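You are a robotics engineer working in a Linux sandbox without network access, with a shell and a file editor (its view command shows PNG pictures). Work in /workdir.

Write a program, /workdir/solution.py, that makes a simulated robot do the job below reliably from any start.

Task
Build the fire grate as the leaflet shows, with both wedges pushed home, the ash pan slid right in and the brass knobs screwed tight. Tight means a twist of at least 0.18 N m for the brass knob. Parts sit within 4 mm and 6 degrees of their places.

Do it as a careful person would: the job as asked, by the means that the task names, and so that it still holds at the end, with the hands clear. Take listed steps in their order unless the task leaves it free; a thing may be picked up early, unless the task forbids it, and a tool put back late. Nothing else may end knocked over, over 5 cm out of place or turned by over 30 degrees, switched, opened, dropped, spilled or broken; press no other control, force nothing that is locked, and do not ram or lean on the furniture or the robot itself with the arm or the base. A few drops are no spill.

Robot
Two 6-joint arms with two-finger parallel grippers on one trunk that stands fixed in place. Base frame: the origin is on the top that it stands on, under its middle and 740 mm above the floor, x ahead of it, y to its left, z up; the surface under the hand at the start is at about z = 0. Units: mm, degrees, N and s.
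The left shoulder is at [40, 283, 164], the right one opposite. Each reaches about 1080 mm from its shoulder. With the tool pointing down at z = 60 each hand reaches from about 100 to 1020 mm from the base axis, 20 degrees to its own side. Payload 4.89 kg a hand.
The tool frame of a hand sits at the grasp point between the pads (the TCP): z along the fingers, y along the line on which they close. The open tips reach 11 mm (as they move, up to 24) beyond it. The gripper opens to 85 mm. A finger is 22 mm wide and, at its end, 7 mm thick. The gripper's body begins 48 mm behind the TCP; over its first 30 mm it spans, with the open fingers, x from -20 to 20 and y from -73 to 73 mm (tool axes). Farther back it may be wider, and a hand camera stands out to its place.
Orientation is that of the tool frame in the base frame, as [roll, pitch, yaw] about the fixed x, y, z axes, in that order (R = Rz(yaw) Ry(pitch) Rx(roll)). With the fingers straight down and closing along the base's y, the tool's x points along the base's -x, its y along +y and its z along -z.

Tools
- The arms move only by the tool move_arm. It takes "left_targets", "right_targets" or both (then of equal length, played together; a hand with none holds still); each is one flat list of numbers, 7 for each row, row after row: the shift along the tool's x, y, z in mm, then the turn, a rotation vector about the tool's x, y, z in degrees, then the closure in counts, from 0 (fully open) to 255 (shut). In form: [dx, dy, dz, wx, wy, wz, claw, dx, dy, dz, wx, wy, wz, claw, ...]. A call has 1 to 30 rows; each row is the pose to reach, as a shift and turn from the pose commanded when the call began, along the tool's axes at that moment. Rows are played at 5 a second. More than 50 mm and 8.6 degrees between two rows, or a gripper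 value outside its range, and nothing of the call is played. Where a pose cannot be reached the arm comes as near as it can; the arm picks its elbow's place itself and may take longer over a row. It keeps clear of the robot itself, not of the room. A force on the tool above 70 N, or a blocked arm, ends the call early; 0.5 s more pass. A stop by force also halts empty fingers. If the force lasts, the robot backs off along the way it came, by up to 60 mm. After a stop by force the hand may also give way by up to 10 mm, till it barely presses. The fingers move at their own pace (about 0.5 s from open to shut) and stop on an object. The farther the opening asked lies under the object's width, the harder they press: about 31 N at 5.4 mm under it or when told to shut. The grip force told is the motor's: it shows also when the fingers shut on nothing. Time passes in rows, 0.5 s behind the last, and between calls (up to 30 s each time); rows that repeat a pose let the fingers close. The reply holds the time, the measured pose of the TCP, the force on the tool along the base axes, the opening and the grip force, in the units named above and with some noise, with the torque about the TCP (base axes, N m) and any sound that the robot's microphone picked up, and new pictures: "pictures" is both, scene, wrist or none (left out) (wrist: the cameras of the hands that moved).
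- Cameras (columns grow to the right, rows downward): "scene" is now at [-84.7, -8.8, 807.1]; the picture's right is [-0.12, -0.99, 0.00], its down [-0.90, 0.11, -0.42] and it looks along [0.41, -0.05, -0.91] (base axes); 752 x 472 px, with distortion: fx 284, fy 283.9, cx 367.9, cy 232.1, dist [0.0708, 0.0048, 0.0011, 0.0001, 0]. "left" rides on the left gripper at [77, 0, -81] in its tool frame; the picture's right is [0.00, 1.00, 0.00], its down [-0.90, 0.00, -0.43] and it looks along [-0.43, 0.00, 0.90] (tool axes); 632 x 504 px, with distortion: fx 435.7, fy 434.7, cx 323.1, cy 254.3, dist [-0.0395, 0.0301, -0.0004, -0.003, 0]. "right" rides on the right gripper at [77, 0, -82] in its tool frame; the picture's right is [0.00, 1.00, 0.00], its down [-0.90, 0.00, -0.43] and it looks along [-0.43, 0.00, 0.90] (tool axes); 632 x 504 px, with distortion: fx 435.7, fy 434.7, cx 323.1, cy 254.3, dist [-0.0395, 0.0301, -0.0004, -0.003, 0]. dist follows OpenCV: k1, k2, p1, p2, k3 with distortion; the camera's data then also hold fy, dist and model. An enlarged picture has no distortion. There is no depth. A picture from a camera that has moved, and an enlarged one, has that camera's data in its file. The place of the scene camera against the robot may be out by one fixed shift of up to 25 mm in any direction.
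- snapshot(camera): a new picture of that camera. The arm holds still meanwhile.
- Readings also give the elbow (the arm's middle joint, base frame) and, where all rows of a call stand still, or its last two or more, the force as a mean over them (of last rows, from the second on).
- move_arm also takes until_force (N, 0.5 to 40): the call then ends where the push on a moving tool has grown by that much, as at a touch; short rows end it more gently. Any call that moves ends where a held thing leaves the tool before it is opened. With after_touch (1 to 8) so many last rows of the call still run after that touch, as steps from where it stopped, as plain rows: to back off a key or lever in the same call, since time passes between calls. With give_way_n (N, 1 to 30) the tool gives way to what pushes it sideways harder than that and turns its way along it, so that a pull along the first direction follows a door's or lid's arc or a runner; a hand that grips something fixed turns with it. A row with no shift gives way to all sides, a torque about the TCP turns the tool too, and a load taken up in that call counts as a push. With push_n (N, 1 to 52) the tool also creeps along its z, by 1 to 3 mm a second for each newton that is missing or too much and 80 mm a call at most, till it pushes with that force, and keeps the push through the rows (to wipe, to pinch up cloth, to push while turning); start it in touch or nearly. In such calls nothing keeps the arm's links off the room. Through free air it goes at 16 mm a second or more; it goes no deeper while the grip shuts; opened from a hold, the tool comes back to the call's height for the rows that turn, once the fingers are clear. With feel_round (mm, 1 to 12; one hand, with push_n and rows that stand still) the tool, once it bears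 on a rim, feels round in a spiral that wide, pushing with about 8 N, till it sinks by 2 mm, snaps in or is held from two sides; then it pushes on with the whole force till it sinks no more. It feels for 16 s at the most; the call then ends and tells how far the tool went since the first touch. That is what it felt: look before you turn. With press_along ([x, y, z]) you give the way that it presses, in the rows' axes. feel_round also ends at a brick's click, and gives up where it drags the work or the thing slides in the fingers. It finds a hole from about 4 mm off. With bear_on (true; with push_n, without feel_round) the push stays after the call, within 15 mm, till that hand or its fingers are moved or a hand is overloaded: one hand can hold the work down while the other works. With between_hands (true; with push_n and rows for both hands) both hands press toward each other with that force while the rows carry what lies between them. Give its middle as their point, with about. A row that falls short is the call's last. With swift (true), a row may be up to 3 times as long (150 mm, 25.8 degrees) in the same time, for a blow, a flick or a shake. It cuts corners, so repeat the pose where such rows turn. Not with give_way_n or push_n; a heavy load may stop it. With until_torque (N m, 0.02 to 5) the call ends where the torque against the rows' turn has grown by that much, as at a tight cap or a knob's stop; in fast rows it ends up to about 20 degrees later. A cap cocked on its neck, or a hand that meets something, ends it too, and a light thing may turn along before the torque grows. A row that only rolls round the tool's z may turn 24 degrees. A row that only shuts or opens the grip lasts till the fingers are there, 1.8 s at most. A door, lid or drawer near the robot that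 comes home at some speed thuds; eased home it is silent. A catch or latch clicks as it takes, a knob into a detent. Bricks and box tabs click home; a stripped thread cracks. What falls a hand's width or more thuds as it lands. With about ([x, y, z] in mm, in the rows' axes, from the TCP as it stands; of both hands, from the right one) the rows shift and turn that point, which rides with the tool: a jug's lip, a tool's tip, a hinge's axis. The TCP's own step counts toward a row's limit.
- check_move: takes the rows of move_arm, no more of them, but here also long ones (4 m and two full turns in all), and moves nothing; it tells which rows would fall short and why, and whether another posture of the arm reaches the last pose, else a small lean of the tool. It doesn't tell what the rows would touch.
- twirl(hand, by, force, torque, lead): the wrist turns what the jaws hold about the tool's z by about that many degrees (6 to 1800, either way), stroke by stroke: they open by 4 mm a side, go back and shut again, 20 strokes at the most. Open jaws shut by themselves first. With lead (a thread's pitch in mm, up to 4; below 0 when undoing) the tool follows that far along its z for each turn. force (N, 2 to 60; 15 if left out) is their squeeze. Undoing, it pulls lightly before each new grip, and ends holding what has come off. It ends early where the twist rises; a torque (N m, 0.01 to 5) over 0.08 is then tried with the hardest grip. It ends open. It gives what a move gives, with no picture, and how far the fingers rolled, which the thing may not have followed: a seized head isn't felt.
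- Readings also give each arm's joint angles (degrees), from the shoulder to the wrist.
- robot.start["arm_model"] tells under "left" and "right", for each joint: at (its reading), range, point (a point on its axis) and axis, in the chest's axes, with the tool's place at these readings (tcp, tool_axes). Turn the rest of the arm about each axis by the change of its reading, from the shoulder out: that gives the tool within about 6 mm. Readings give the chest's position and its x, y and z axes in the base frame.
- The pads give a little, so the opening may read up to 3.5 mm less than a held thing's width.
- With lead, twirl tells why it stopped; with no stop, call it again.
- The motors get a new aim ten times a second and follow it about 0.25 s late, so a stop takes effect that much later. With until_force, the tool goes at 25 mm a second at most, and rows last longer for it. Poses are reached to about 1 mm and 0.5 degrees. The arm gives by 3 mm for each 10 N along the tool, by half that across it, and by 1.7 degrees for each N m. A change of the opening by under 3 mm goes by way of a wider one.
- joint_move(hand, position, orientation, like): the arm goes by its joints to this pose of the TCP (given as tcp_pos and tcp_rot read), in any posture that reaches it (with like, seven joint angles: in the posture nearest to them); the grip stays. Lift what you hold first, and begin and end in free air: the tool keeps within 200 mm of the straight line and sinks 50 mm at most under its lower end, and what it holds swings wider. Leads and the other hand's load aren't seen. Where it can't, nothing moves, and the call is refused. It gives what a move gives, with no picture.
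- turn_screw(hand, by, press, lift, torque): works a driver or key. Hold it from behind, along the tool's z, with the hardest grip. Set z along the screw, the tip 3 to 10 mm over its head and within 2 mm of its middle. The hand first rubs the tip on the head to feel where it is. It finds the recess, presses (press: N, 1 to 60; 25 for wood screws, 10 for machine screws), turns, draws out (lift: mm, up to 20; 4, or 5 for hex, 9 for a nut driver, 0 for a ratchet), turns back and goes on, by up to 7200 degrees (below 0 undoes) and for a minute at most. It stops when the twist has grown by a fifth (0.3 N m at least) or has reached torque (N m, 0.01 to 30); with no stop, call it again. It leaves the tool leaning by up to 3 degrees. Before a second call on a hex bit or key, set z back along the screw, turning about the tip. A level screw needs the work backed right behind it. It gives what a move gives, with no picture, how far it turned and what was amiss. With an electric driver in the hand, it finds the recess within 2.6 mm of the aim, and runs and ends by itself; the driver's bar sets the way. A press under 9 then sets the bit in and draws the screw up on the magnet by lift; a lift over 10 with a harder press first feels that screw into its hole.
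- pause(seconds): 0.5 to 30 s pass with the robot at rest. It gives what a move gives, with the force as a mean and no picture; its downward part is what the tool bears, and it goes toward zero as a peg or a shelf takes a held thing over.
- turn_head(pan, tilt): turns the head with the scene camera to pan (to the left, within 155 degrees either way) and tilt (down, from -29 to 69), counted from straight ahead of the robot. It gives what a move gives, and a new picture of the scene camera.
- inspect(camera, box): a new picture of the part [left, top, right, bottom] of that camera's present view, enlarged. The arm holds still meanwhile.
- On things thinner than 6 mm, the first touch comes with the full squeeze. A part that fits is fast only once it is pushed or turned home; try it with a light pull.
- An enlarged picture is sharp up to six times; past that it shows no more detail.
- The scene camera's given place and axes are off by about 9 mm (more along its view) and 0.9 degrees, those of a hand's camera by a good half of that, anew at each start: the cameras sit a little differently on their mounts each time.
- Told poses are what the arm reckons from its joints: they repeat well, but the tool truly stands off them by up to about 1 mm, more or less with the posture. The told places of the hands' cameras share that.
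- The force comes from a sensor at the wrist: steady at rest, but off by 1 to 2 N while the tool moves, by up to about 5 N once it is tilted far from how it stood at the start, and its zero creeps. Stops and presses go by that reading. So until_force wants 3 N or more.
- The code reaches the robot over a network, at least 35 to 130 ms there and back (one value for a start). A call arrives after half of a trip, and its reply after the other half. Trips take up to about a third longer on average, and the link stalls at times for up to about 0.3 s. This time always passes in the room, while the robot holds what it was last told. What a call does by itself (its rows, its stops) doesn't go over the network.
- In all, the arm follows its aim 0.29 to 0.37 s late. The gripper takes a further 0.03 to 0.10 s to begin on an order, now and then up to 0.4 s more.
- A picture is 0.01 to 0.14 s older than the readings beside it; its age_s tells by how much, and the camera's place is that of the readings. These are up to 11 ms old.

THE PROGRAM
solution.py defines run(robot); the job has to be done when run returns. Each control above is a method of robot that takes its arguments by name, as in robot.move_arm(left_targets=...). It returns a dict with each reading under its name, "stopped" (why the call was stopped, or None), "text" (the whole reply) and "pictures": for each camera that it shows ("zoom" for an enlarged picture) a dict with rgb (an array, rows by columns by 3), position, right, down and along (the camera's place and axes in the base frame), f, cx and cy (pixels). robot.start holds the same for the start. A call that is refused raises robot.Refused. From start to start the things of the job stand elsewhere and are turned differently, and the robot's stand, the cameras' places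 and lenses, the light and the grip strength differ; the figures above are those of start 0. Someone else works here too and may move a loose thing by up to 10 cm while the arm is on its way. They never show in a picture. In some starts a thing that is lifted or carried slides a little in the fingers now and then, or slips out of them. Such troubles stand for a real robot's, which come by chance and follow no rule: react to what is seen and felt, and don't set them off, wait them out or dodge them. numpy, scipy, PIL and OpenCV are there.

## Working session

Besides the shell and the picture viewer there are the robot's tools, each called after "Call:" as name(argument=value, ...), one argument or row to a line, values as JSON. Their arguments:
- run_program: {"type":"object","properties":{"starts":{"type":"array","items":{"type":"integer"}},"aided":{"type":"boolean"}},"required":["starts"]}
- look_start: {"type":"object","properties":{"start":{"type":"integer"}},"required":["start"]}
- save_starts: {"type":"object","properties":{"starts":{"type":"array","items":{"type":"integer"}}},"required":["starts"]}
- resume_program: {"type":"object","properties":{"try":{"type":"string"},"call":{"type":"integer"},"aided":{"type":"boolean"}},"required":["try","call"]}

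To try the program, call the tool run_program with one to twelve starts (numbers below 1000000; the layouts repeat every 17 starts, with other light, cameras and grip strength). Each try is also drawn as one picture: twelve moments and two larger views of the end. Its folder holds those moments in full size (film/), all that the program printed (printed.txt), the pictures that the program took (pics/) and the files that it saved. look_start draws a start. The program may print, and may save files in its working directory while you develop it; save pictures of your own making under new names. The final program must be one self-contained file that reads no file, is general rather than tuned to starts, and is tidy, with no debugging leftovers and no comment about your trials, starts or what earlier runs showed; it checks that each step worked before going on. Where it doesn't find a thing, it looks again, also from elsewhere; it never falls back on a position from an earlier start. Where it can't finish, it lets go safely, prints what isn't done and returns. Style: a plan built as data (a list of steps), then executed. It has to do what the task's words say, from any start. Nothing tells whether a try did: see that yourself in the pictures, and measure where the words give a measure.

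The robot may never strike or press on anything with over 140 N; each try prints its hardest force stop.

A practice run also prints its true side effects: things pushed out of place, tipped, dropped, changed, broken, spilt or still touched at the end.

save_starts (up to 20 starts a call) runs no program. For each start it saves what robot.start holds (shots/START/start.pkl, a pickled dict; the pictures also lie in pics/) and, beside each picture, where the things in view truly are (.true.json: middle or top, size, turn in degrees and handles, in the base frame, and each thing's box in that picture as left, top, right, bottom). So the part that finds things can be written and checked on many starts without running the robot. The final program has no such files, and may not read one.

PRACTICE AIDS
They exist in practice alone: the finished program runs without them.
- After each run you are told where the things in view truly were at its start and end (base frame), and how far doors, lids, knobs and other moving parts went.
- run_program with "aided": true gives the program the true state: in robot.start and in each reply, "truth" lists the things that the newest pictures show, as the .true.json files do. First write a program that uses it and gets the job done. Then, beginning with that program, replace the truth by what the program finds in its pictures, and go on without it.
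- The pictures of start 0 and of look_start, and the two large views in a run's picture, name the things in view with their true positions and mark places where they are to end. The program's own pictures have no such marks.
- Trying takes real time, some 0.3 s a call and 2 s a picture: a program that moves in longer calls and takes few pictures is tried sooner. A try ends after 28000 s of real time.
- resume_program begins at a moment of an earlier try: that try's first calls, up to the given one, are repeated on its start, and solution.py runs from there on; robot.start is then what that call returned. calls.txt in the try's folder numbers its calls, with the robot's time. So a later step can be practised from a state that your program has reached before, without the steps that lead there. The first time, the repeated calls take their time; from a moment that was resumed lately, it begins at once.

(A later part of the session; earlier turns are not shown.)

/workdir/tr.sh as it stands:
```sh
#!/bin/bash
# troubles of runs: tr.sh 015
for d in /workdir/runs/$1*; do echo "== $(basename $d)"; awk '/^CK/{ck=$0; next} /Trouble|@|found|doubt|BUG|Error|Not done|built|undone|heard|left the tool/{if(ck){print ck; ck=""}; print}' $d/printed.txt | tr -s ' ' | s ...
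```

```bash
cd /workdir && cat src/f_rig.py src/g_survey.py
```

```text
# ---------------------------------------------------------------------------
# The robot: readings, clearance, paths and pictures
# ---------------------------------------------------------------------------

ROOMY = 30.0
ROW_MM, ROW_DEGREES, CALL_ROWS = 45.0, 7.8, 22
LINK_MARGIN, OWN_ARM_MARGIN, OTHER_ARM_MARGIN = 8.0, 32.0, 28.0
BASE_MARGIN = 22.0


class Trouble(Exception):
    """Something went otherwise than planned."""


def camera_pose(picture):
    u, _, v = np.linalg.svd(np.c_[picture["right"], picture["down"], picture["along"]])
    return pose(picture["position"], u @ v)


def between(A, B, share):
    return A @ twist(share * untwist(inv(A) @ B))


def raised(T, mm):
    return shift(z=mm) @ T


def ball_gap(a, b):
    return (cdist(a[:, :3], b[:, :3]) - a[:, 3:] - b[:, 3]).min()


class Posture:
    """An arm with its tool at T; `load` is a kind of thing and its pose in the tool's axes."""

    def __init__(self, arm, T, opening, load=None):
        self.q = arm.kinematics.joints(T)
        self.gripper = gripper(T, opening)
        self.bodies = [self.gripper] + ([Body(load[0], T @ load[1])] if load else [])
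        self.balls = np.full((1, 4), -1e4) if self.q is None else arm.kinematics.balls(self.q, T)

    @cached_property
    def dots(self):
        """The gripper, and then any load, as balls of no size."""
        return [np.pad(carry(b.T, b.shape.cloud[thinned(len(b.shape.cloud), 200)]), ((0, 0), (0, 1))) for b in self.bodies]

    @cached_property
    def whole(self):
        """All that the other arm has to keep off, as balls; it may come nearer to a load than to the hand."""
        balls = self.balls + np.outer(BALL_LINKS == 0, (0, 0, 0, BASE_MARGIN))
        return np.vstack([balls, self.dots[0], *(dots - (0, 0, 0, 12) for dots in self.dots[1:])])


class Arm(Body):
    def __init__(self, hand, start):
        super().__init__("arm", np.eye(4))
        root = np.add(start["chest position"], start["arm_model"][hand]["point"][0])
        self.hand, self.side, self.kinematics = hand, np.sign(root[1]), Kinematics(hand, root)
        self.read(start)
        self.aim, self.jaws, self.held, self.other = self.T, OPEN, None, None
        self.nominal_mount = inv(self.T) @ camera_pose(start["pictures"][hand])
        self.mount = Body("mount", self.nominal_mount)

    def read(self, reply):
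        position, angles, self.force, self.torque, self.opening = (
            np.array(reply[f"{self.hand}_{key}"], float)
            for key in ("tcp_pos", "tcp_rot", "contact_force", "wrist_torque", "opening"))
        self.local = pose(position, Rotation.from_euler("xyz", angles, degrees=True).as_matrix())

    def posture(self, T=None):
        """The arm with its present grip, where it is or at T."""
        load = self.held and (self.held.kind, self.held.local)
        return Posture(self, self.T if T is None else T, max(self.opening, self.jaws), load)

    @cached_property
    def stands(self):
        """Postures to wait in, the best first; the later ones swing the shoulder out of the way."""
        places = ((2, 460, 410), (-25, 460, 410), (2, 330, 640), (30, 330, 640), (60, 330, 560), (-40, 260, 720),
                  (-75, 380, 500), (-110, 380, 500), (100, 260, 720))
        return [Posture(self, self.kinematics.from_polar((*place, 0, 90, 0)), OPEN) for place in places]

    @property
    def base(self):
        return self.stands[0].whole[:FIXED_BALLS]


class Rig:
    def __init__(self, robot):
        self.robot = robot
        self.arms = [Arm(hand, robot.start) for hand in HANDS]
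        self.arms[0].other, self.arms[1].other = self.arms[::-1]
        self.head = Body("mount", camera_pose(robot.start["pictures"]["scene"]))
        self.overview = self.view(robot.start["pictures"]["scene"], None)
        self.bodies = [Body("mast", np.eye(4))]
        self.wall = math.inf

    def call(self, name, **arguments):
        try:
            reply = getattr(self.robot, name)(**arguments)
        except self.robot.Refused as refusal:
            raise Trouble(f"{name} was refused: {refusal}") from refusal
        for arm in self.arms:
            if f"{arm.hand}_tcp_pos" in reply:
                arm.read(reply)
        return reply

    # Clearance

    def clearance(self, posture, other, ignore=(), limit=ROOMY):
        """The room in mm around a posture, less the margins; `other` holds the balls of the other arm."""
        if posture.q is None:
            return -ROOMY
        balls, dots, whole = posture.balls, np.vstack(posture.dots), posture.whole
        moving = balls[BALL_LINKS > 0]
        room = min(limit, 5 * (np.minimum(posture.q - JOINT_LOW, JOINT_HIGH - posture.q).min() - 2),
                   self.wall - (whole[FIXED_BALLS:, 1] + whole[FIXED_BALLS:, 3].clip(0)).max() - LINK_MARGIN,
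                   (moving[:, 2] - moving[:, 3]).min() - LINK_MARGIN,
                   ball_gap(dots, balls[BALL_LINKS < 6]) - LINK_MARGIN,
                   ball_gap(np.r_[posture.dots[0], balls[BALL_LINKS > 4]], balls[BALL_LINKS < 3]) - OWN_ARM_MARGIN,
                   ball_gap(whole, other) - OTHER_ARM_MARGIN)
        for body in self.bodies:
            if room > 0 and body not in ignore and body.on not in self.arms:
                room = min(separation(mine, body, room) for mine in posture.bodies)
                near = moving[np.linalg.norm(moving[:, :3] - body.middle, axis=1) < body.shape.radius + 110]
                if len(near):
                    local = carry(inv(body.T), near[:, :3])
                    distance = np.maximum(body.shape.distance(local), np.linalg.norm(
                        (np.abs(local - body.shape.middle) - body.shape.half).clip(0), axis=1))
                    room = min(room, (distance - near[:, 3]).min() - LINK_MARGIN)
        return room

    def withdrawn(self, arm, most):
        """The tool's pose once it is drawn back along the fingers as far as the arm has room."""
        other, loose = arm.other.posture().balls, [body for body in self.bodies if body.kind not in SCREENS]
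        poses = [arm.aim @ shift(z=-back) for back in range(0, most + 1, 5)]
        least = min(0.0, self.clearance(arm.posture(poses[0]), other, loose)) - 5
        return list(takewhile(lambda T: self.clearance(arm.posture(T), other, loose) > least, poses))[-1]

    # Paths

    def leg_is_clear(self, arm, other, a, b, margin):
        distance, angle = gap(arm.kinematics.from_polar(a), arm.kinematics.from_polar(b))
        length, done = max(distance + 3 * angle, 4 * np.abs(b - a)[[0, 3, 4, 5]].max(), 1.0), 0.0
        while True:
            room = self.clearance(arm.posture(arm.kinematics.from_polar(a + (b - a) * done / length)), other)
            if room < margin or done == length:
                return room >= margin
            done = min(length, done + max(room, 5.0))

    def route(self, arm, goal, other):
        """A clear path to the goal past a posture of the other arm, or None."""
        first, last = (min(12.0, self.clearance(arm.posture(T), other.whole) - 1.0) for T in (arm.aim, goal))
        if last <= -1:
            return None
        a, b = arm.kinematics.polar(arm.aim), arm.kinematics.polar(goal)
        up, rng = np.eye(6)[2], np.random.default_rng(0)
        hub = np.array([25, 430, 380, 0, 90, (a[5] + b[5]) / 2])
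        level = [[a + up * max(0, height - a[2]), b + up * max(0, height - b[2])]
                 for height in (min(a[2], b[2]), *(max(a[2], b[2]) + np.arange(0, 200, 30)))]
        roundabout = [[end + rng.uniform(0, 1, 6) * rng.integers(0, 2, 6) * (hub - end)
                       + rng.normal(size=6) * (8, 50, 40, 0, 0, 25) * n / 100 for end in (a, b)] for n in range(150)]
        for margin, ways in ((22.0, level), (max(2.0, min(first, last)), level + roundabout)):
            for p, q in ways:
                legs = (a, p, first), (p, q, margin), (q, b, last)
                if all(self.leg_is_clear(arm, other.whole, *leg) for leg in legs[::2] + legs[1:2]):
                    return [arm.kinematics.from_polar(c) for leg in legs for c in np.linspace(*leg[:2], 25)]
        return None

    def stands_clear_of(self, arm, postures):
        """The arm's waiting postures that leave room for these postures of the other one."""
        for stand in arm.stands:
            if (all(ball_gap(p.whole, stand.whole) > OTHER_ARM_MARGIN + 1 for p in postures)
                    and self.clearance(stand, arm.other.base) > 5):
                yield stand

    def travel(self, arm, goal, later=()):
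        """Goes through free air to the goal. The other arm first makes way for that and for the later postures."""
        for _ in range(3):
            for stand in self.stands_clear_of(arm.other, [arm.posture(goal), *later]):
                path = self.route(arm, goal, stand)
                if path and self.reach(arm.other, stand.gripper.T):
                    return self.follow(arm, path)
            here, home = (arm.kinematics.polar(T) for T in (arm.aim, arm.stands[0].gripper.T))
            stops = [here + (home - here) * share * (1, 1, rise, 1, 1, 0) for share in (0.6, 0.3, 1) for rise in (1, 0.3)]
            if not any(self.reach(arm, arm.kinematics.from_polar(stop)) for stop in stops):
                break
        raise Trouble(f"there is no clear way for the {arm.hand} arm")

    def reach(self, arm, goal):
        """Goes to the goal if the way is clear while the other arm stays. True if it is there."""
        if sum(gap(arm.T, goal)) < 4:
            return True
        path = self.route(arm, goal, arm.other.posture())
        if path:
            self.follow(arm, path)
        return path is not None

    def park(self, arm):
        if not self.reach(arm, arm.stands[0].gripper.T):
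            self.travel(arm, arm.stands[0].gripper.T)

    def follow(self, arm, path, pace=1.0):
        """Plays a path that starts and ends gently, and checks that the arm got there."""
        path = [arm.aim, *path]
        effort = np.cumsum([0] + [max(np.divide(gap(A, B), (ROW_MM, ROW_DEGREES))) + 1e-9
                                  for A, B in zip(path, path[1:])])
        speeds = [1.0]
        while sum(speeds) * pace < effort[-1] or len(speeds) < 2:
            speeds = [min(1.0, 0.4 * (i + 1), 0.3 * (len(speeds) - i + 1)) for i in range(len(speeds) + 1)]
        marks = np.interp(np.cumsum(speeds[:-1]) / sum(speeds) * effort[-1], effort, np.arange(len(path)))
        rows = [between(path[int(m)], path[int(m) + 1], m % 1) for m in marks] + [path[-1]] * 2
        for chunk in np.array_split(rows, math.ceil(len(rows) / CALL_ROWS)):
            stopped = self.play(arm, chunk)["stopped"]
            distance, angle = gap(arm.T, chunk[-1])
            if stopped or distance > 8 or angle > 3:
                raise Trouble(f"the {arm.hand} arm ended {distance:.0f} mm short ({stopped or 'no stop was told'})")

    def play(self, arm, poses, **options):
        rows = [float(v) for T in poses for v in (*untwist(inv(arm.aim) @ T), round(255 * (1 - arm.jaws / OPEN)))]
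        far = gap(arm.aim, poses[-1])[0] > 120
        reply = self.call("move_arm", **{f"{arm.hand}_targets": rows}, **options)
        unsure = far or reply["stopped"] or "push_n" in options or gap(arm.T, poses[-1])[0] > 3
        arm.aim = arm.T if unsure else between(poses[-1], arm.T, 0.4)
        return reply

    def touch(self, arm, goal, force, step=3.0):
        """Moves straight toward the goal until the push grows by the force. True if it did."""
        distance, angle = gap(arm.aim, goal)
        count = int(np.clip(max(distance / step, angle / 5), 1, 28)) + 1
        poses = [between(arm.aim, goal, (i + 1) / count) for i in range(count)]
        return bool(self.play(arm, poses, until_force=force)["stopped"])

    def set_jaws(self, arm, opening):
        arm.jaws = min(opening, OPEN)
        self.play(arm, [arm.aim] * 2)

    # Pictures

    def view(self, picture, arm):
        tool = np.eye(4)
        if arm:
            tool = pose(arm.T[:3, 3], (camera_pose(picture) @ inv(arm.nominal_mount))[:3, :3])
        postures = [each.posture() for each in self.arms]
        return View(picture, tool, arm.mount if arm else self.head, np.vstack([p.balls for p in postures]),
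                    [p.gripper for p in postures])

    def snap(self, arm):
        return self.view(self.call("snapshot", camera=arm.hand)["pictures"][arm.hand], arm)

    def zoom(self, point, width, arm=None):
        """An enlarged picture, from the head or a hand, that is about `width` mm wide at the point."""
        camera, T = (arm.hand, arm.T @ arm.mount.T) if arm else ("scene", self.head.T)
        lens = self.robot.start["pictures"][camera]
        size, local = np.array(lens["rgb"].shape[1::-1]), carry(inv(T), point)
        half = size / 2 * np.clip(width * lens["f"] / np.linalg.norm(local) / size[0], 1 / 6, 1)
        centre = np.clip(lens["f"] * local[:2] / local[2] + (lens["cx"], lens["cy"]), half, size - half)
        frame = [int(v) for v in (*(centre - half), *(centre + half))]
        return self.view(self.call("inspect", camera=camera, box=frame)["pictures"]["zoom"], arm)

    def aim_camera(self, arm, point, bearings, dip, distance, postures=()):
        """Points a hand's camera at a point along about one of the bearings, clear of the other arm's postures."""
        present = arm.other.posture()
        other = np.vstack([p.whole for p in (present, *postures)])
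        screens = [body for body in self.bodies if body.kind in SCREENS]
        choices = sorted(product(range(-90, 91, 15), (0, -15, 15, -30), (1, 0.8, 1.25), bearings),
                         key=lambda c: abs(c[0]) + 2 * abs(c[1]) + 100 * abs(c[2] - 1))
        for swerve, lean, scale, bearing in choices:
            camera = (pose(point) @ turn(Z, bearing + swerve + 90) @ turn(X, 90 + max(20, dip + lean))
                      @ shift(z=-distance * scale))
            goal = camera @ inv(arm.nominal_mount)
            posture = arm.posture(goal)
            ray = np.pad(np.linspace(point, camera[:3, 3], 20)[2:-2], ((0, 0), (0, 1)))
            if (ball_gap(ray, np.r_[posture.balls, present.balls]) > 10 and self.clearance(posture, other) > 15
                    and all(body.shape.nearest(carry(inv(body.T), ray[:, :3]), 10) >= 10 for body in screens)
                    and self.reach(arm, goal)):
                return True
        return False

    def look_at(self, arm, point, bearing, dip=65, distance=400):
        """A picture of a point from about the given direction, or None if the hand has no such view."""
        return self.snap(arm) if self.aim_camera(arm, point, [bearing], dip, distance) else None


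# ---------------------------------------------------------------------------
# Looking over the table
# ---------------------------------------------------------------------------

ON_TABLE = {"pan": 1, "keeper": 1, "plain rail": 1, "twisted rail": 1, "bar": 7, "knob": 2, "wedge": 2}
PARTS = {"fireback": 1, "post": 2, **ON_TABLE}
LAID_OUT = {"fireback holder": 1, "post holder": 1, **ON_TABLE}
WALL_GAP = 8.0
# Spots on the hand's own half of the table (from the table's middle), each with the bearing to look along.
SURVEY_ROUNDS = ([(-200, 170, -160), (-130, 340, 135), (-30, 470, 90), (210, 340, 10)],
                 [(200, 480, 70), (30, 280, 0), (-150, 500, 120), (-280, 250, 170), (-200, 0, -130)])


class Bench(Rig):
    """The rig, and what it knows of the things on the table."""

    def __init__(self, robot):
        super().__init__(robot)
        self.table = Body("table", shift(350))
        self.leaflet = Body("leaflet", shift(550))
        self.frame = Body("frame", shift(350))
        self.lost, self.haunts = [], []
        self.searches = 0

    def parts(self, kind=None):
        return [body for body in self.bodies if body.kind in PARTS and kind in (None, body.kind)]

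    # The first look round

    def survey(self):
        self.get_bearings()
        views = self.head_views()
        for spots in SURVEY_ROUNDS:
            views += self.hand_views(spots)
            chart = Chart(views, self.table, self.bodies)
            found = [body for kind, count in LAID_OUT.items() for body in chart.find(kind, count)]
            missing = Counter(PARTS) - Counter(body.kind for body in found)
            if not missing:
                break
        for body in found:
            body.put(body.T @ turn(Z, 180 * (body.kind == "fireback" and body.T[0, 1] < 0)))
        self.bodies += found
        self.lost = [Body(kind, self.table.T) for kind in missing.elements()]
        self.search_table(views)

    def get_bearings(self):
        """Finds the table, the wall, the leaflet and the frame, and calibrates the cameras on the frame."""
        for body in (self.leaflet, self.table):
            scan(sights_of([self.overview], [body], self.bodies), sliding(body, 200, 5), 9, 15000)
            self.bodies += [body] * (body is self.leaflet)
        self.place_wall(doubt=30)
        for arm in self.arms:
            self.park(arm)
        self.bodies.append(self.frame)
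        for swerve in (0, 30, -30):
            self.frame.local = self.find_frame()
            bearings = np.add((90, 0, -90, -180), swerve)
            left, right = (self.circle(arm, self.frame.middle, arm.side * bearings, 65) for arm in self.arms)
            views = [self.zoom(self.frame.middle, 520), *left, *right]
            if min(len(left), len(right)) > 1 and calibrate(views, self.frame) > 0.7:
                break
            self.head.local = camera_pose(self.robot.start["pictures"]["scene"])
            for arm in self.arms:
                arm.mount.local = arm.nominal_mount
        else:
            raise Trouble("the cameras do not agree on the frame")
        views = [self.overview, *self.head_views()]
        for body in (self.leaflet, self.table):
            scan(sights_of(views, [body], self.bodies), sliding(body, 60, 3), 5, 2000)
            adjust(sights_of(views, [body], self.bodies), [sliding(body, 10, 2)], (6, 4, 3, 2))
            if support(sights_of(views, [body], self.bodies)) < 0.35:
                raise Trouble(f"the {body.kind} was not found")
        self.place_wall(doubt=0)

    def place_wall(self, doubt):
        self.wall = carry(self.table.T, self.table.shape.half * Y)[1] + WALL_GAP - doubt

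    def find_frame(self):
        middle = self.table.T[:3, 3]
        for arm in (None, *self.arms):
            view, trials = self.look_at(arm, middle, 0, distance=480) if arm else self.zoom(middle, 750), []
            for yaw in range(0, 360, 90) if view else ():
                frame = Body("frame", pose(middle) @ turn(Z, yaw))
                scan(sights_of([view], [frame]), sliding(frame, 200, 50), 10, 20000)
                level = frame.T
                adjust(sights_of([view], [frame]), [Slack(frame, (8, 8, 15, 1, 1, 3))], (8, 6, 4, 3, 2, 1.5))
                trials.append((support(sights_of([view], [frame])), yaw, level))
            print('   frame', [round(t[0], 2) for t in trials])  #DBG
            if arm:
                self.park(arm)
            if trials and max(trials)[0] > 0.7:
                return max(trials)[2]
        raise Trouble("the frame was not found")

    def head_views(self):
        return [self.zoom(carry(self.table.T, (x, y, 0)), 900) for x in (190, -170) for y in (-270, 270)]

    def hand_views(self, spots):
        views = []
        for arm in self.arms:
            views += [self.look_at(arm, carry(self.table.T, (x, arm.side * y, 0)), arm.side * bearing)
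                      for x, y, bearing in spots]
            self.park(arm)
        return list(filter(None, views))

    def circle(self, arm, spot, bearings, dip):
        """A hand's pictures of one spot from several sides."""
        views = [self.look_at(arm, spot, bearing, dip, 340) for bearing in bearings]
        self.park(arm)
        return list(filter(None, views))

    # Looking again

    def lose(self, part):
        part.put(part.T)
        self.bodies.remove(part)
        self.lost.append(part)

    def has_moved(self, body, views):
        """Whether the views show that a body is not where it is thought to be."""
        double = Body(body.kind, body.T)
        sights = sights_of(views, [double], [other for other in self.bodies if other is not body])
        if not well_seen(sights) or sum(s.matches()[1] for s in sights) < 5 * body.shape.radius / body.shape.spacing:
            return False
        share = settle(sights, floating(double, 2, 3))
        if share < 0.65 or drift(double, body.T) > 5: print('   doubt', body.kind, body.middle.round(), round(share, 2), round(drift(double, body.T), 1))  #DBG
        return share < (0.45 if body.on is self.frame else 0.55) or drift(double, body.T) > 8

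    def refind_frame(self, views):
        before = self.frame.local
        scan(sights_of(views, [self.frame], self.bodies), sliding(self.frame, 120, 45), 9, 20000)
        if refit(views, [self.frame], self.bodies, 5, 3) < BORNE_OUT:
            self.frame.local = before

    def search(self, views):
        """Checks the known things against the views, and looks in them for the lost ones."""
        if self.has_moved(self.frame, views):
            self.refind_frame(views)
        for part in self.parts():
            if part.on not in self.arms and self.has_moved(part, views):
                self.lose(part)
        self.dump('search', views)  #DBG
        for part in sorted(self.lost, key=lambda part: -part.shape.radius) * min(2, len(self.lost)):
            kind, likely = part.kind, [body.T for body in (part, *self.haunts) if body.kind == part.kind]
            found = part in self.lost and Clues(views, self.table, self.bodies, kind == "knob").find(kind, likely)
            if found:
                self.lost.remove(part)
                self.bodies.append(found)

    def search_around(self, point):
        """Searches one spot, from other sides each time."""
        self.searches += 1
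        spot, bearings = np.r_[point[:2], 30], np.arange(90, -200, -120) + 45 * self.searches % 120
        near, far = sorted(self.arms, key=lambda arm: -arm.side * spot[1])
        views = self.circle(near, spot, near.side * bearings, 60) + self.circle(far, spot, far.side * bearings[1:], 60)
        self.search([self.zoom(spot, 560), *views])

    def search_table(self, views):
        """Follows up what views of the whole table leave unexplained, until nothing is lost."""
        for spot in Clues(views, self.table, self.bodies).spots(6) if self.lost else ():
            if self.lost:
                self.search_around(spot)

    def take_stock(self, spot):
        """Looks at what lies around a spot, and farther afield while anything is lost."""
        self.search_around(spot)
        for part in list(self.lost):
            if part in self.lost and math.dist(part.middle[:2], spot[:2]) > 80:
                self.search_around(part.middle)
        if self.lost:
            self.search_table(self.head_views() + self.hand_views(sum(SURVEY_ROUNDS, [])))
```

```bash
cd /workdir && cat src/y_dev.py src/x9.py src/x10.py; cat off.py; cat t51.py t52.py
```

```text
# ---- development harness ----
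import pickle, time, os, traceback
np.set_printoptions(suppress=True, precision=1, linewidth=200)
class Counting:
    def __init__(s, robot, n): s.r, s.n, s.start, s.Refused, s.last = robot, n, robot.start, robot.Refused, {}
    def __getattr__(s, name):
        def f(**kw):
            s.n += 1
            r = getattr(s.r, name)(**kw)
            if 'left_tcp_pos' in r: s.last = r
            s.truth = r.get('truth') or []
            with open('log.pkl', 'ab') as fh: pickle.dump((s.n, name, kw, {k: ({c: {a: b for a, b in p.items() if a != 'rgb'} for c, p in v.items()} if k == 'pictures' else v) for k, v in r.items()}), fh)
            if name not in ('snapshot', 'inspect'):
                extra = [l[:230] for l in r['text'].split('\n') if not l.startswith(('left_', 'right_', 'time', 'chest', 'head', 'left joints', 'right joints', 'stops so', 'hardest press'))]
                if extra: print('      [%d]' % s.n, *[e.replace('the force on the tool changed by as much as was asked; the commanded pose now lies on the row\'s line, as far along as the tool got', 'touch') for e in extra])
            return r
        return f
def _note(self, tag, views, bodies, *info):
    print('    ', tag, self.robot.n, *info); ims = []
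    for v in views:
        im = np.zeros((504, 752, 3), np.uint8); im[:v.size[1], :v.size[0]] = (255 * (v.rgb[..., ::-1] / 255.) ** .7)
        for s in sights_of([v], bodies, self.bodies):
            uv, _, _, ok = s.project()
            for q, o in zip(uv[ok], s.outline[ok]): cv2.circle(im, tuple(int(round(a * 16)) for a in q), 13, ((0, 0, 255) if s.body is bodies[0] else (255, 128, 0)) if o else (0, 255, 0), -1, cv2.LINE_AA, 4)
        ims.append(im[:, :v.size[0]])
    cv2.imwrite('o%04d_%s.jpg' % (self.robot.n, tag), np.hstack(ims))
def _say(self, arm, tag, *info): print('    ', tag, self.robot.n, *info, 'F', arm.force, 'M', (arm.torque * 100).round(), 'w', arm.opening)
def _tell(self, m): print('   move', m.part.kind, m.part.T[:3, 3].round(), m.arm.hand, 'at', m.grasp.hold[:3, 3], 'z', m.grasp.take[:3, 2], 'open', m.opening, 'cost %.1f' % m.cost)
def _blame(self, e): print('   @', self.robot.n, '/'.join(f.name for f in traceback.extract_tb(e.__traceback__)[1:]), '' if isinstance(e, Trouble) else 'BUG ' + traceback.format_exc()[-400:])
def dump_views(views): return [(cv2.imencode('.png', v.rgb)[1], v.focal, v.centre, np.packbits(v.clear), v.T, [(g.T, g.shape.solids[0][:, 1].min() * 2) for g in v.grippers]) for v in views]
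def _dump(self, tag, views): pickle.dump(dict(lost=[(b.kind, b.T) for b in self.lost], bodies=[(b.kind, b.T) for b in self.bodies], table=self.table.T, views=dump_views(views)), open('%s%04d.pkl' % (tag, self.robot.n), 'wb')) if self.lost else None
def _checkpoint(job, step, calm):
    B = job.bodies; i = [s.name for s in PLAN].index(step.name)
    if any(a.held for a in job.arms): B = B + job.arms
    name = 'ck%02d.pkl' % i if calm else 'ck%02d_%d.pkl' % (i, job.robot.n)
    pickle.dump(dict(n=job.robot.n, step=i, calm=calm, bodies=[(b.kind, b.local, b.on and B.index(b.on)) for b in job.bodies], table=job.table.T, wall=job.wall, head=job.head.T,
                     lost=[(b.kind, b.T) for b in job.lost], done={k: B.index(b) for k, b in job.done.items() if b in B}, current=job.current.T, taken_from=job.taken_from, haunts=[(b.kind, b.T) for b in job.haunts if not b.on],
                     arms=[(a.mount.T, a.aim, a.jaws) for a in job.arms], last={k: v for k, v in job.robot.last.items() if k not in ('pictures', 'truth')}), open(name, 'wb'))
    print('CK', name[2:-4], step.name, 'call', job.robot.n, 't', job.robot.last.get('time'), 'cpu', round(time.process_time()))
    return i >= LAST
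Rig.note, Rig.say, Rig.tell, Rig.blame, Rig.dump, Rig.checkpoint = _note, _say, _tell, _blame, _dump, _checkpoint
def load_state(job, c):
    B = job.bodies = [Body(k, T) for k, T, _ in c['bodies']]
    for b, (_, _, on) in zip(B, c['bodies']):
        b.on = None if on is None else (B + job.arms)[on]
        if b.on in job.arms: b.on.held = b
        if b.kind in ('frame', 'leaflet'): setattr(job, b.kind, b)
    job.table.local, job.wall, job.head.local = c['table'], c['wall'], c['head']
    for a, (m, aim, jaws) in zip(job.arms, c['arms']): a.read(c['last']); a.mount.local, a.aim, a.jaws = m, aim, jaws
    job.haunts = [Body(s.kind, s.goal, job.frame) for s in PLAN if not s.finishing] + [Body(*x) for x in c.get('haunts', [])]
    job.lost = [Body(*x) for x in c.get('lost', [])]; job.current = Body('knob', c.get('current', job.frame.T)); job.taken_from = c.get('taken_from')
    job.done = {k: B[i] for k, i in c['done'].items()} if 'done' in c else {s.name: job.occupant(s) for s in PLAN}
real_run = run
def run(robot):
    try:
        if not RESUME:
            pickle.dump(dict(robot.start), open('start.pkl', 'wb'))
            if 'experiment' not in globals(): return real_run(Counting(robot, 0))
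            job = Job(Counting(robot, 0), PLAN); job.survey()
        else:
            c = pickle.load(open(RESUME, 'rb')); robot = Counting(robot, c['n']); robot.start = pickle.load(open(os.path.dirname(RESUME) + '/start.pkl', 'rb')); pickle.dump(robot.start, open('start.pkl', 'wb')); robot.last = c['last']
            job = Job(robot, PLAN); load_state(job, c)
            if not c.get('calm', True): job.attempt(job.review, job.current.middle)
        if 'experiment' in globals(): experiment(job)
        job.carry_out(); print('undone', [s.name for s in job.undone()][:3])
    except Exception: print(traceback.format_exc())
    finally: print((' ' * 100 + '\n') * 40)
DROPS = {}
def experiment(job):
    """Dev only: opens the fingers part-way through the first carry of chosen steps."""
    follow = Job.follow; rng = np.random.default_rng(job.robot.n)
    def dropping(self, arm, path, pace=1.0):
        name = self.undone()[0].name if self.undone() else ''
        if arm.held and len(path) > 20 and DROPS.get(name):
            share = DROPS.pop(name); d = np.cumsum([0] + [gap(A, B)[0] for A, B in zip(path, path[1:])])
            follow(self, arm, path[:max(2, int(np.searchsorted(d, share * d[-1])))])
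            self.set_jaws(arm, float(arm.opening) + 5); self.set_jaws(arm, 0)
            raise Trouble('DEV drop at %s' % arm.held.middle)
        return follow(self, arm, path, pace)
    Job.follow = dropping
MOST_ATTEMPTS = 5
_base = experiment
def experiment(job):
    rng = np.random.default_rng(int(abs(job.frame.T[0, 3]) * 1000))
    names = [rng.choice(['left wedge in', 'right wedge in', 'keeper']), rng.choice(['fireback', 'fireback', 'ash pan in']), rng.choice(['left post', 'right post', 'left post', 'twisted rail']), rng.choice(['left knob in', 'plain rail', '', ''])]
    DROPS.update({str(n): round(rng.uniform(0.1, 0.6), 2) for n in names}); print('DROPS', DROPS)
    _base(job)
    for _ in range(2):
        job.carry_out()
        if not job.undone() or job.undone()[0].kind not in ('wedge', 'fireback', 'pan'): break
        s = job.undone()[0]; print('Not done: SKIP', s.name); job.plan = [p for p in job.plan if p.goal is not s.goal]
        job.lost = []; job.attempt(job.review, job.frame.middle)
    print('Not done', [s.name for s in job.undone()][:2]); job.plan = []
import pickle,sys,time,glob,os
for f in sorted(glob.glob('/workdir/src/[a-w]_*.py')): exec(compile(open(f).read(),f,'exec'))
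from tile import tile,gam
np.set_printoptions(suppress=True,precision=2,linewidth=170)
M0=twist([77,0,-81,-20,-20,88.38])
KIN={h:Kinematics(h,(60,420*(1 if h=='left' else -1),164)) for h in HANDS}
def told(p):
    u,_,w=np.linalg.svd(np.c_[p['right'],p['down'],p['along']]); return pose(p['position'],u@w)
def load(run):
    L=pickle.load(open(f'/workdir/runs/{run}/log.pkl','rb'))
    mounts={h:Body('mount',M0.copy()) for h in HANDS}; mounts['scene']=Body('mount',told(L[0]['pic']))
    st=pickle.load(open(f'/workdir/shots/{run.split("start")[1]}/start.pkl','rb'))
    V=[]
    for l in L:
        both=l.get('both') or {h:pose(st[h+'_tcp_pos'])@DOWN for h in HANDS}
        balls=np.vstack([KIN[h].balls(KIN[h].joints(both[h]),both[h]) for h in HANDS])
        gs=[Body('gripper',both[h]) for h in HANDS]
        for g in gs: g.shape=gripper_shape(85)
        tool=np.eye(4) if l['cam']=='scene' else pose(l['tcp'][:3,3],told(l['pic'])[:3,:3]@M0[:3,:3].T)
        v=View(l['pic'],tool,mounts[l['cam']],balls,gs); v.tag=l['tag']; v.cam=l['cam']; v.told=told(l['pic']); V.append(v)
    return V,mounts
def draw(v,bodies,g=.7,screens=None):
    im=gam(v.rgb[...,::-1],g).copy(); m=v.clear.copy()
    for b in v.grippers: v.paint(m,b.shape.solids,b.T,0)
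    im[cv2.morphologyEx(m,cv2.MORPH_GRADIENT,np.ones((2,2)))>0]=(255,0,255)
    for s in sights_of([v],bodies,bodies if screens is None else screens):
        uv,_,_,ok=s.project()
        for q,o in zip(uv[ok],s.outline[ok]): cv2.circle(im,tuple(int(round(a*16)) for a in q),14,(0,0,255) if o else (0,255,0),-1,cv2.LINE_AA,4)
    return im
def xyy(T): return np.r_[T[:2,3],heading(T[:3,0])]
def loadcal(s):
    V,M=load(f'006_start{s}'); m,F=pickle.load(open('/workdir/cal.pkl','rb'))[s]
    for k in M: M[k].local=m[k]
    return V,M,Body('frame',F)
def ray(v,u,w): return v.T[:3,3],unit(v.T[:3,:3]@np.r_[((u,w)-v.centre)/v.focal,1])
def tri(*o):
    A=np.zeros((3,3));b=np.zeros(3)
    for n,u,w in o:
        c,d=ray(n,u,w); P=np.eye(3)-np.outer(d,d); A+=P; b+=P@c
    return np.linalg.solve(A,b)
def on(v,u,w,ax=2,val=0):
    c,d=ray(v,u,w); return c+d*(val-c[ax])/d[ax]
import json
class Dummy:
    class Refused(Exception): pass
    def __init__(s,start): s.start=start
def start_of(run):
    p=f'/workdir/runs/{run}/start.pkl'
    return pickle.load(open(p if os.path.exists(p) else f'/workdir/shots/{run.split("start")[1]}/start.pkl','rb'))
def pic(path):
    d=json.load(open(path[:-4]+'.json')); d['rgb']=cv2.imread(path)[...,::-1].copy(); return d
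def pic_views(job,run,lo,hi):
    V=[]
    for f in sorted(glob.glob(f'/workdir/runs/{run}/pics/*.png'))[3:][lo:hi]:
        p=pic(f); cam=f.split('_')[-1][:-4]
        for a in job.arms: a.local=camera_pose(p)@inv(a.nominal_mount) if a.hand==cam else a.stands[0].gripper.T
        V.append(job.view(p,{a.hand:a for a in job.arms}.get(cam))); V[-1].cam=cam
    return V
RESUME,LAST=None,99
exec(compile(open('/workdir/src/y_dev.py').read(),'y_dev','exec')); np.set_printoptions(precision=1)
def job_at(run,ck=0,cls=None,robot=None):
    c=pickle.load(open(f'/workdir/runs/{run}/ck{ck if isinstance(ck,str) else "%02d"%ck}.pkl','rb')); job=(cls or Job)(robot or Dummy(start_of(run)),PLAN)
    load_state(job,c); return job
def why(self,p,other,ignore=()):
    if p.q is None: return 'reach'
    balls,dots,whole=p.balls,np.vstack(p.dots),p.whole; moving=balls[BALL_LINKS>0]; m=np.minimum(p.q-JOINT_LOW,JOINT_HIGH-p.q)
    r={'joint%d'%m.argmin():5*(m.min()-2),'wall':self.wall-(whole[6:,1]+whole[6:,3]).max()-LINK_MARGIN,'table':(moving[:,2]-moving[:,3]).min()-LINK_MARGIN,
       'wrist':ball_gap(dots,balls[BALL_LINKS<6])-LINK_MARGIN,'own':ball_gap(np.r_[p.dots[0],balls[BALL_LINKS>4]],balls[BALL_LINKS<3])-OWN_ARM_MARGIN,'other':ball_gap(whole,other)-OTHER_ARM_MARGIN}
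    for i,b in enumerate(self.bodies):
        if b not in ignore and b.on not in self.arms:
            r[b.kind+str(i)]=min(separation(x,b,30) for x in p.bodies); l=carry(inv(b.T),moving[:,:3])
            r['link-'+b.kind+str(i)]=(np.maximum(b.shape.distance(l),np.linalg.norm((np.abs(l-b.shape.middle)-b.shape.half).clip(0),axis=1))-moving[:,3]).min()-LINK_MARGIN
    k=min(r,key=r.get); return '%s:%.0f'%(k,r[k])
def load_views(d):
    V=[]
    for png,f,c,clear,T,gs in d:
        G=[Body('gripper',g) for g,o in gs]
        for g,(_,o) in zip(G,gs): g.shape=gripper_shape(round(o))
        v=View(dict(rgb=cv2.imdecode(png,1),f=f[0],fy=f[1],cx=c[0],cy=c[1]),T,Body('mount',np.eye(4)),[],G); v.clear=np.unpackbits(clear).reshape(v.clear.shape); V.append(v)
    return V
def read_log(run):
    f=open(f'/workdir/runs/{run}/log.pkl','rb'); L={}
    while True:
        try: n,*rest=pickle.load(f); L[n]=rest
        except EOFError: return L
def show_log(run,lo,hi):
    for n,(name,kw,r) in read_log(run).items():
        if lo<=n<=hi and name in('move_arm','twirl'):
            h=kw.get('hand') or [k for k in kw if 'targets' in k][0].split('_')[0]
            print(n,name,h,len(kw.get(h+'_targets',[]))//7,kw.get('until_force',''),r['time'],r[h+'_tcp_pos'],'F',r[h+'_contact_force'],'w',r[h+'_opening'],r[h+'_finger_force'],(r['stopped'] or '')[:70])
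def at_call(job,L,n):
    for a in job.arms: a.read(L[n][2]); a.aim=a.T; a.jaws=float(a.opening)
from off import *
f=sys.argv[1]; d=pickle.load(open(f,'rb')); V=load_views(d['views']); B=[Body(k,T) for k,T in d['bodies']]; tab=Body('table',d['table'])
k,T=(d.get('lost') or [(d['kind'],shift(300,0,100))])[0]
b=Clues(V,tab,B,k=='knob').find(k,[T]) or Body(k,pose(eval(sys.argv[2])) if len(sys.argv)>2 else T)
rows=[]
for v in V:
    c=v.project(b.middle); r=max(35,1.3*b.shape.radius)*v.focal[0]/math.dist(v.T[:3,3],b.middle); s=110/r
    M=np.array([[s,0,110-s*c[0]],[0,s,110-s*c[1]]])
    rows.append(np.vstack([cv2.warpAffine(im,M,(220,220),flags=cv2.INTER_CUBIC) for im in (gam(v.rgb[...,::-1],.7),draw(v,[b],screens=B))]))
cv2.imwrite('v/a.png',np.hstack(rows))
from stress import *
def top(job,p,r=220):
    im=np.full((2*r,2*r,3),255,np.uint8); c=p.middle
    for b in sorted(job.bodies,key=lambda b:b is p):
        for s in b.shape.solids:
            q=(r-(carry(b.T,s)-c)[:,1::-1]).round().astype(np.int32); cv2.polylines(im,[cv2.convexHull(q)],True,(0,0,255) if b is p else (90,90,90))
    return im
if __name__=='__main__':
  ims=[]
  for a in sys.argv[1:]:
    kind,seed=a.split(':'); job,i,name=case(kind,int(seed)); p=job.loose(kind)[0]; ims.append(top(job,p)); C=Counter(); job.step=PLAN[i]
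    for g in grasps(p):
        for arm in job.arms:
            w=min((why(job,Posture(arm,p.T@g.take@shift(z=-b),g.width+5),arm.other.base,[p]) for b in (0,25,75)),key=lambda s:-99 if s=='reach' else float(s.split(':')[1]))
            if w=='reach' or float(w.split(':')[1])<1: C[w.split(':')[0]]+=1
            else: C['ok',g.steady,bool(job.weigh(p,arm,g,[])),any(second_grasps(kind,g.hold,g.width))]+=1
    print(name,C)
  cv2.imwrite('v/a.png',np.hstack(ims))
```

```bash
cd /workdir && for s in 21 25 27; do N=40 W=150 ./tr.sh 019_start$s; done
```

```text
== 019_start21
CK 10 right wedge in call 268 t 531.2 cpu 44
 [277] heard: thud
Trouble: DEV drop at [ 419.9 -238.1 110.7]
 @ 278 perform/start_wedge/fetch/travel/dropping 
CK 10_278 right wedge in call 278 t 557.9 cpu 46
 found wedge 1.85 [ 323.4 -259.4 3.8] [-0.3 -0. -1. ]
CK 13 ash pan in call 368 t 743.1 cpu 56
 [378] heard: thud
Trouble: DEV drop at [533.5 148.8 176.3]
 @ 379 perform/start_pan/fetch/travel/dropping 
CK 13_379 ash pan in call 379 t 771.8 cpu 61
 not found pan
 not found pan
 not found pan
 not found pan
 not found pan
 not found pan
 not found pan
Trouble: no pan was found
 @ 526 perform/start_pan/fetch 
CK 13_526 ash pan in call 526 t 1166.4 cpu 127
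 not found pan
 not found pan
 not found pan
 not found pan
 not found pan
 not found pan
 not found pan
Trouble: no pan was found
 @ 676 perform/start_pan/fetch 
CK 13_676 ash pan in call 676 t 1586.7 cpu 195
 not found pan
 not found pan
 not found pan
 not found pan
 not found pan
 not found pan
 not found pan
Trouble: no pan was found
 @ 821 perform/start_pan/fetch 
== 019_start25
CK 08 left wedge in call 231 t 431.4 cpu 28
 [240] heard: thud
Trouble: DEV drop at [404.6 -86.3 118.1]
 @ 241 perform/start_wedge/fetch/travel/dropping 
CK 08_241 left wedge in call 241 t 454.4 cpu 29
 found wedge 1.63 [ 455.1 -117.3 4.7] [-0.1 1. -0. ]
Trouble: the wedge does not go in
 @ 297 perform/start_wedge 
CK 13 ash pan in call 438 t 842.5 cpu 48
Trouble: DEV drop at [530.6 211. 260.1]
 @ 448 perform/start_pan/fetch/travel/dropping 
CK 13_448 ash pan in call 448 t 866.0 cpu 49
 not found pan
 not found pan
 not found pan
 not found pan
 not found pan
 not found pan
 not found pan
Trouble: no pan was found
 @ 597 perform/start_pan/fetch 
CK 13_597 ash pan in call 597 t 1257.1 cpu 121
 not found pan
 not found pan
 not found pan
 not found pan
 not found pan
 not found pan
 not found pan
Trouble: no pan was found
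 @ 746 perform/start_pan/fetch 
CK 13_746 ash pan in call 746 t 1661.8 cpu 192
 not found pan
 not found pan
 not found pan
 not found pan
 not found pan
 not found pan
 not found pan
Trouble: no pan was found
== 019_start27
CK 05 bar 5 call 188 t 407.8 cpu 59
 [196] stopped in row 8 (left hand): the held thing left the tool
Trouble: the left arm ended 109 mm short (stopped in row 8 (left hand): the held thing left the tool)
 @ 196 perform/set_in/lower/fetch/travel/dropping/follow 
CK 05_196 bar 5 call 196 t 432.1 cpu 65
 found bar 1.77 [493.9 253.9 5.6] [ 0. -1. -0.]
CK 07 keeper call 271 t 593.9 cpu 81
 [279] heard: thud
Trouble: DEV drop at [ 429. -332. 165.1]
 @ 280 perform/set_in/lower/fetch/travel/dropping 
CK 07_280 keeper call 280 t 613.6 cpu 82
 doubt knob [ 367. -114. 17.] 0.59 1.4
 doubt knob [ 458. -113. 17.] 0.48 0.5
 doubt wedge [ 217. -264. 9.] 0.57 1.1
 doubt wedge [ 462. -179. 9.] 0.62 1.1
 found keeper 1.63 [ 413. -330.8 4.6] [-0. -0. 1.]
 found knob 1.83 [ 463.4 -113. 17.2] [0. 0. 1.]
 doubt frame [399. 73. 44.] 0.64 2.0
 doubt bar [404. 42. 63.] 0.37 1.6
 doubt bar [402. 11. 63.] 0.37 1.7
 doubt bar [407. 166. 63.] 0.55 2.1
 doubt bar [402. -20. 63.] 0.46 1.1
 doubt wedge [ 217. -264. 9.] 0.54 2.0
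 found bar 1.78 [406.1 37.5 63.1] [0. 0. 1.]
 found bar 1.72 [404.3 6.5 63.1] [0. 0. 1.]
 found wedge 1.91 [ 213.4 -264.3 8.9] [0. 0. 1.]
CK 13 ash pan in call 460 t 985.4 cpu 119
 [469] heard: thud
Trouble: DEV drop at [539.5 233.6 242.5]
 @ 470 perform/start_pan/fetch/travel/dropping 
CK 13_470 ash pan in call 470 t 1008.9 cpu 120
 doubt keeper [406. 73. 61.] 0.53 1.6
 doubt bar [406. 37. 63.] 0.64 0.9
 doubt wedge [409. 197. 75.] 0.58 1.2
 found pan 1.53 [521.9 288.9 15.4] [-0. 0.1 1. ]
Trouble: the pan is not seen in the fingers
 @ 498 perform/start_pan/line_up/measure_grip 
CK 13_498 ash pan in call 498 t 1075.8 cpu 127
 doubt plain rail [ 295. -270. 6.] 0.52 0.6
 found plain rail 1.78 [ 290.1 -271.3 6. ] [0. 0. 1.]
```

```bash
cd /workdir && ls runs/019_start21 | head -50; ls runs/019_start21/film; N=90 W=150 ./tr.sh 019_start27 | tail -50
```

```text
calls.txt
ck00.pkl
ck01.pkl
ck02.pkl
ck03.pkl
ck04.pkl
ck05.pkl
ck06.pkl
ck07.pkl
ck08.pkl
ck09.pkl
ck10.pkl
ck10_278.pkl
ck11.pkl
ck12.pkl
ck13.pkl
ck13_379.pkl
ck13_526.pkl
ck13_676.pkl
ck13_821.pkl
ck13_973.pkl
ck15.pkl
ck16.pkl
ck17.pkl
ck18.pkl
ck18_1207.pkl
ck18_1232.pkl
ck18_1256.pkl
ck18_1280.pkl
ck18_1304.pkl
film
film.png
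log.pkl
o0056_look.jpg
o0065_grip.jpg
o0074_seat.jpg
o0078_look.jpg
o0087_grip.jpg
o0096_seat.jpg
o0099_look.jpg
o0108_grip.jpg
o0117_seat.jpg
o0121_look.jpg
o0130_grip.jpg
o0139_seat.jpg
o0142_look.jpg
o0152_grip.jpg
o0161_seat.jpg
o0167_look.jpg
o0176_grip.jpg
00_0s.png
01_82s.png
02_162s.png
03_332s.png
04_510s.png
05_875s.png
06_1100s.png
07_1511s.png
08_1873s.png
09_2564s.png
10_2996s.png
11_3400s.png
CK 13_498 ash pan in call 498 t 1075.8 cpu 127
 doubt plain rail [ 295. -270. 6.] 0.52 0.6
 found plain rail 1.78 [ 290.1 -271.3 6. ] [0. 0. 1.]
Trouble: the pan is not seen in its place
 @ 546 perform/start_pan/measure_seat 
CK 13_546 ash pan in call 546 t 1183.1 cpu 134
 doubt knob [ 463. -113. 17.] 0.32 0.5
 doubt bar [406. 34. 63.] 0.26 1.2
 doubt bar [405. 3. 63.] 0.3 1.2
 found bar 1.74 [404.9 39.4 62.9] [-0. 0. 1.]
 found bar 1.69 [403. 8.4 62.9] [-0. 0. 1.]
 found knob 1.8 [ 458.2 -112.9 17.9] [-0. 0. 1.]
CK 13 ash pan in call 562 t 1226.5 cpu 153
Trouble: the pan did not come up (stopped in row 6 (left hand): the force on the tool changed by as much as was asked; the commanded pose now lies on 
 @ 568 perform/start_pan/fetch/pick_up/take 
CK 13_568 ash pan in call 568 t 1256.8 cpu 154
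 doubt pan [348. 73. 32.] 0.55 1.4
Trouble: the fingers closed to 0.0 mm on the pan
 @ 593 perform/start_pan/fetch/pick_up/take/grip 
CK 13_593 ash pan in call 593 t 1312.1 cpu 156
 doubt pan [348. 74. 32.] 0.57 7.9
Not done: SKIP ash pan in
 doubt pan [348. 74. 32.] 0.49 4.3
 found pan 1.6 [347. 75.3 14.4] [-0. 0. 1.]
CK 15 left post call 624 t 1387.3 cpu 165
Trouble: the pan did not come up (stopped in row 6 (left hand): the force on the tool changed by as much as was asked; the commanded pose now lies on 
 @ 631 perform/set_in/lower/fetch/shift_aside/pick_up/take 
CK 15_631 left post call 631 t 1411.6 cpu 166
 doubt pan [346. 73. 31.] 0.53 1.6
 found pan 1.75 [345.8 73.9 13.4] [ 0. -0. 1.]
Trouble: the pan did not come up (stopped in row 6 (left hand): the force on the tool changed by as much as was asked; the commanded pose now lies on 
 @ 659 perform/set_in/lower/fetch/shift_aside/pick_up/take 
CK 15_659 left post call 659 t 1482.7 cpu 175
 doubt pan [345. 73. 30.] 0.54 6.5
 found pan 1.78 [344.6 73. 13.4] [-0. -0. 1.]
Trouble: the pan did not come up (stopped in row 6 (left hand): the force on the tool changed by as much as was asked; the commanded pose now lies on 
 @ 685 perform/set_in/lower/fetch/shift_aside/pick_up/take 
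CK 15_685 left post call 685 t 1551.8 cpu 183
 doubt pan [343. 73. 31.] 0.59 7.0
Trouble: the fingers closed to 0.0 mm on the pan
 @ 712 perform/set_in/lower/fetch/shift_aside/pick_up/take/grip 
CK 15_712 left post call 712 t 1616.7 cpu 186
 doubt pan [349. 71. 31.] 0.42 4.5
 found pan 1.73 [342.7 74.2 13.4] [ 0. -0. 1.]
Trouble: the pan did not come up (stopped in row 6 (right hand): the force on the tool changed by as much as was asked; the commanded pose now lies on
 @ 738 perform/set_in/lower/fetch/shift_aside/pick_up/take 
CK 15_738 left post call 738 t 1690.1 cpu 199
 doubt pan [342. 74. 25.] 0.56 6.5
Not done ['left post', 'right post']
undone []
```

```bash
cd /workdir && python3 -c "
import cv2,numpy as np,glob
ims=[]
for s in (21,25,27,11,15,16):
    f=sorted(glob.glob(f'runs/019_start{s}/film/*.png'))[-1]; im=cv2.imread(f); print(f,im.shape); ims.append(cv2.resize(im,(640,int(640*im.shape[0]/im.shape[1]))))
cv2.imwrite('v/a.png',np.vstack([np.hstack(ims[:3]),np.hstack(ims[3:])]))
"
```

```text
runs/019_start21/film/11_3400s.png (400, 640, 3)
runs/019_start25/film/11_4545s.png (400, 640, 3)
runs/019_start27/film/11_1733s.png (400, 640, 3)
runs/019_start11/film/11_4163s.png (400, 640, 3)
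runs/019_start15/film/11_2915s.png (400, 640, 3)
runs/019_start16/film/11_1951s.png (400, 640, 3)
```

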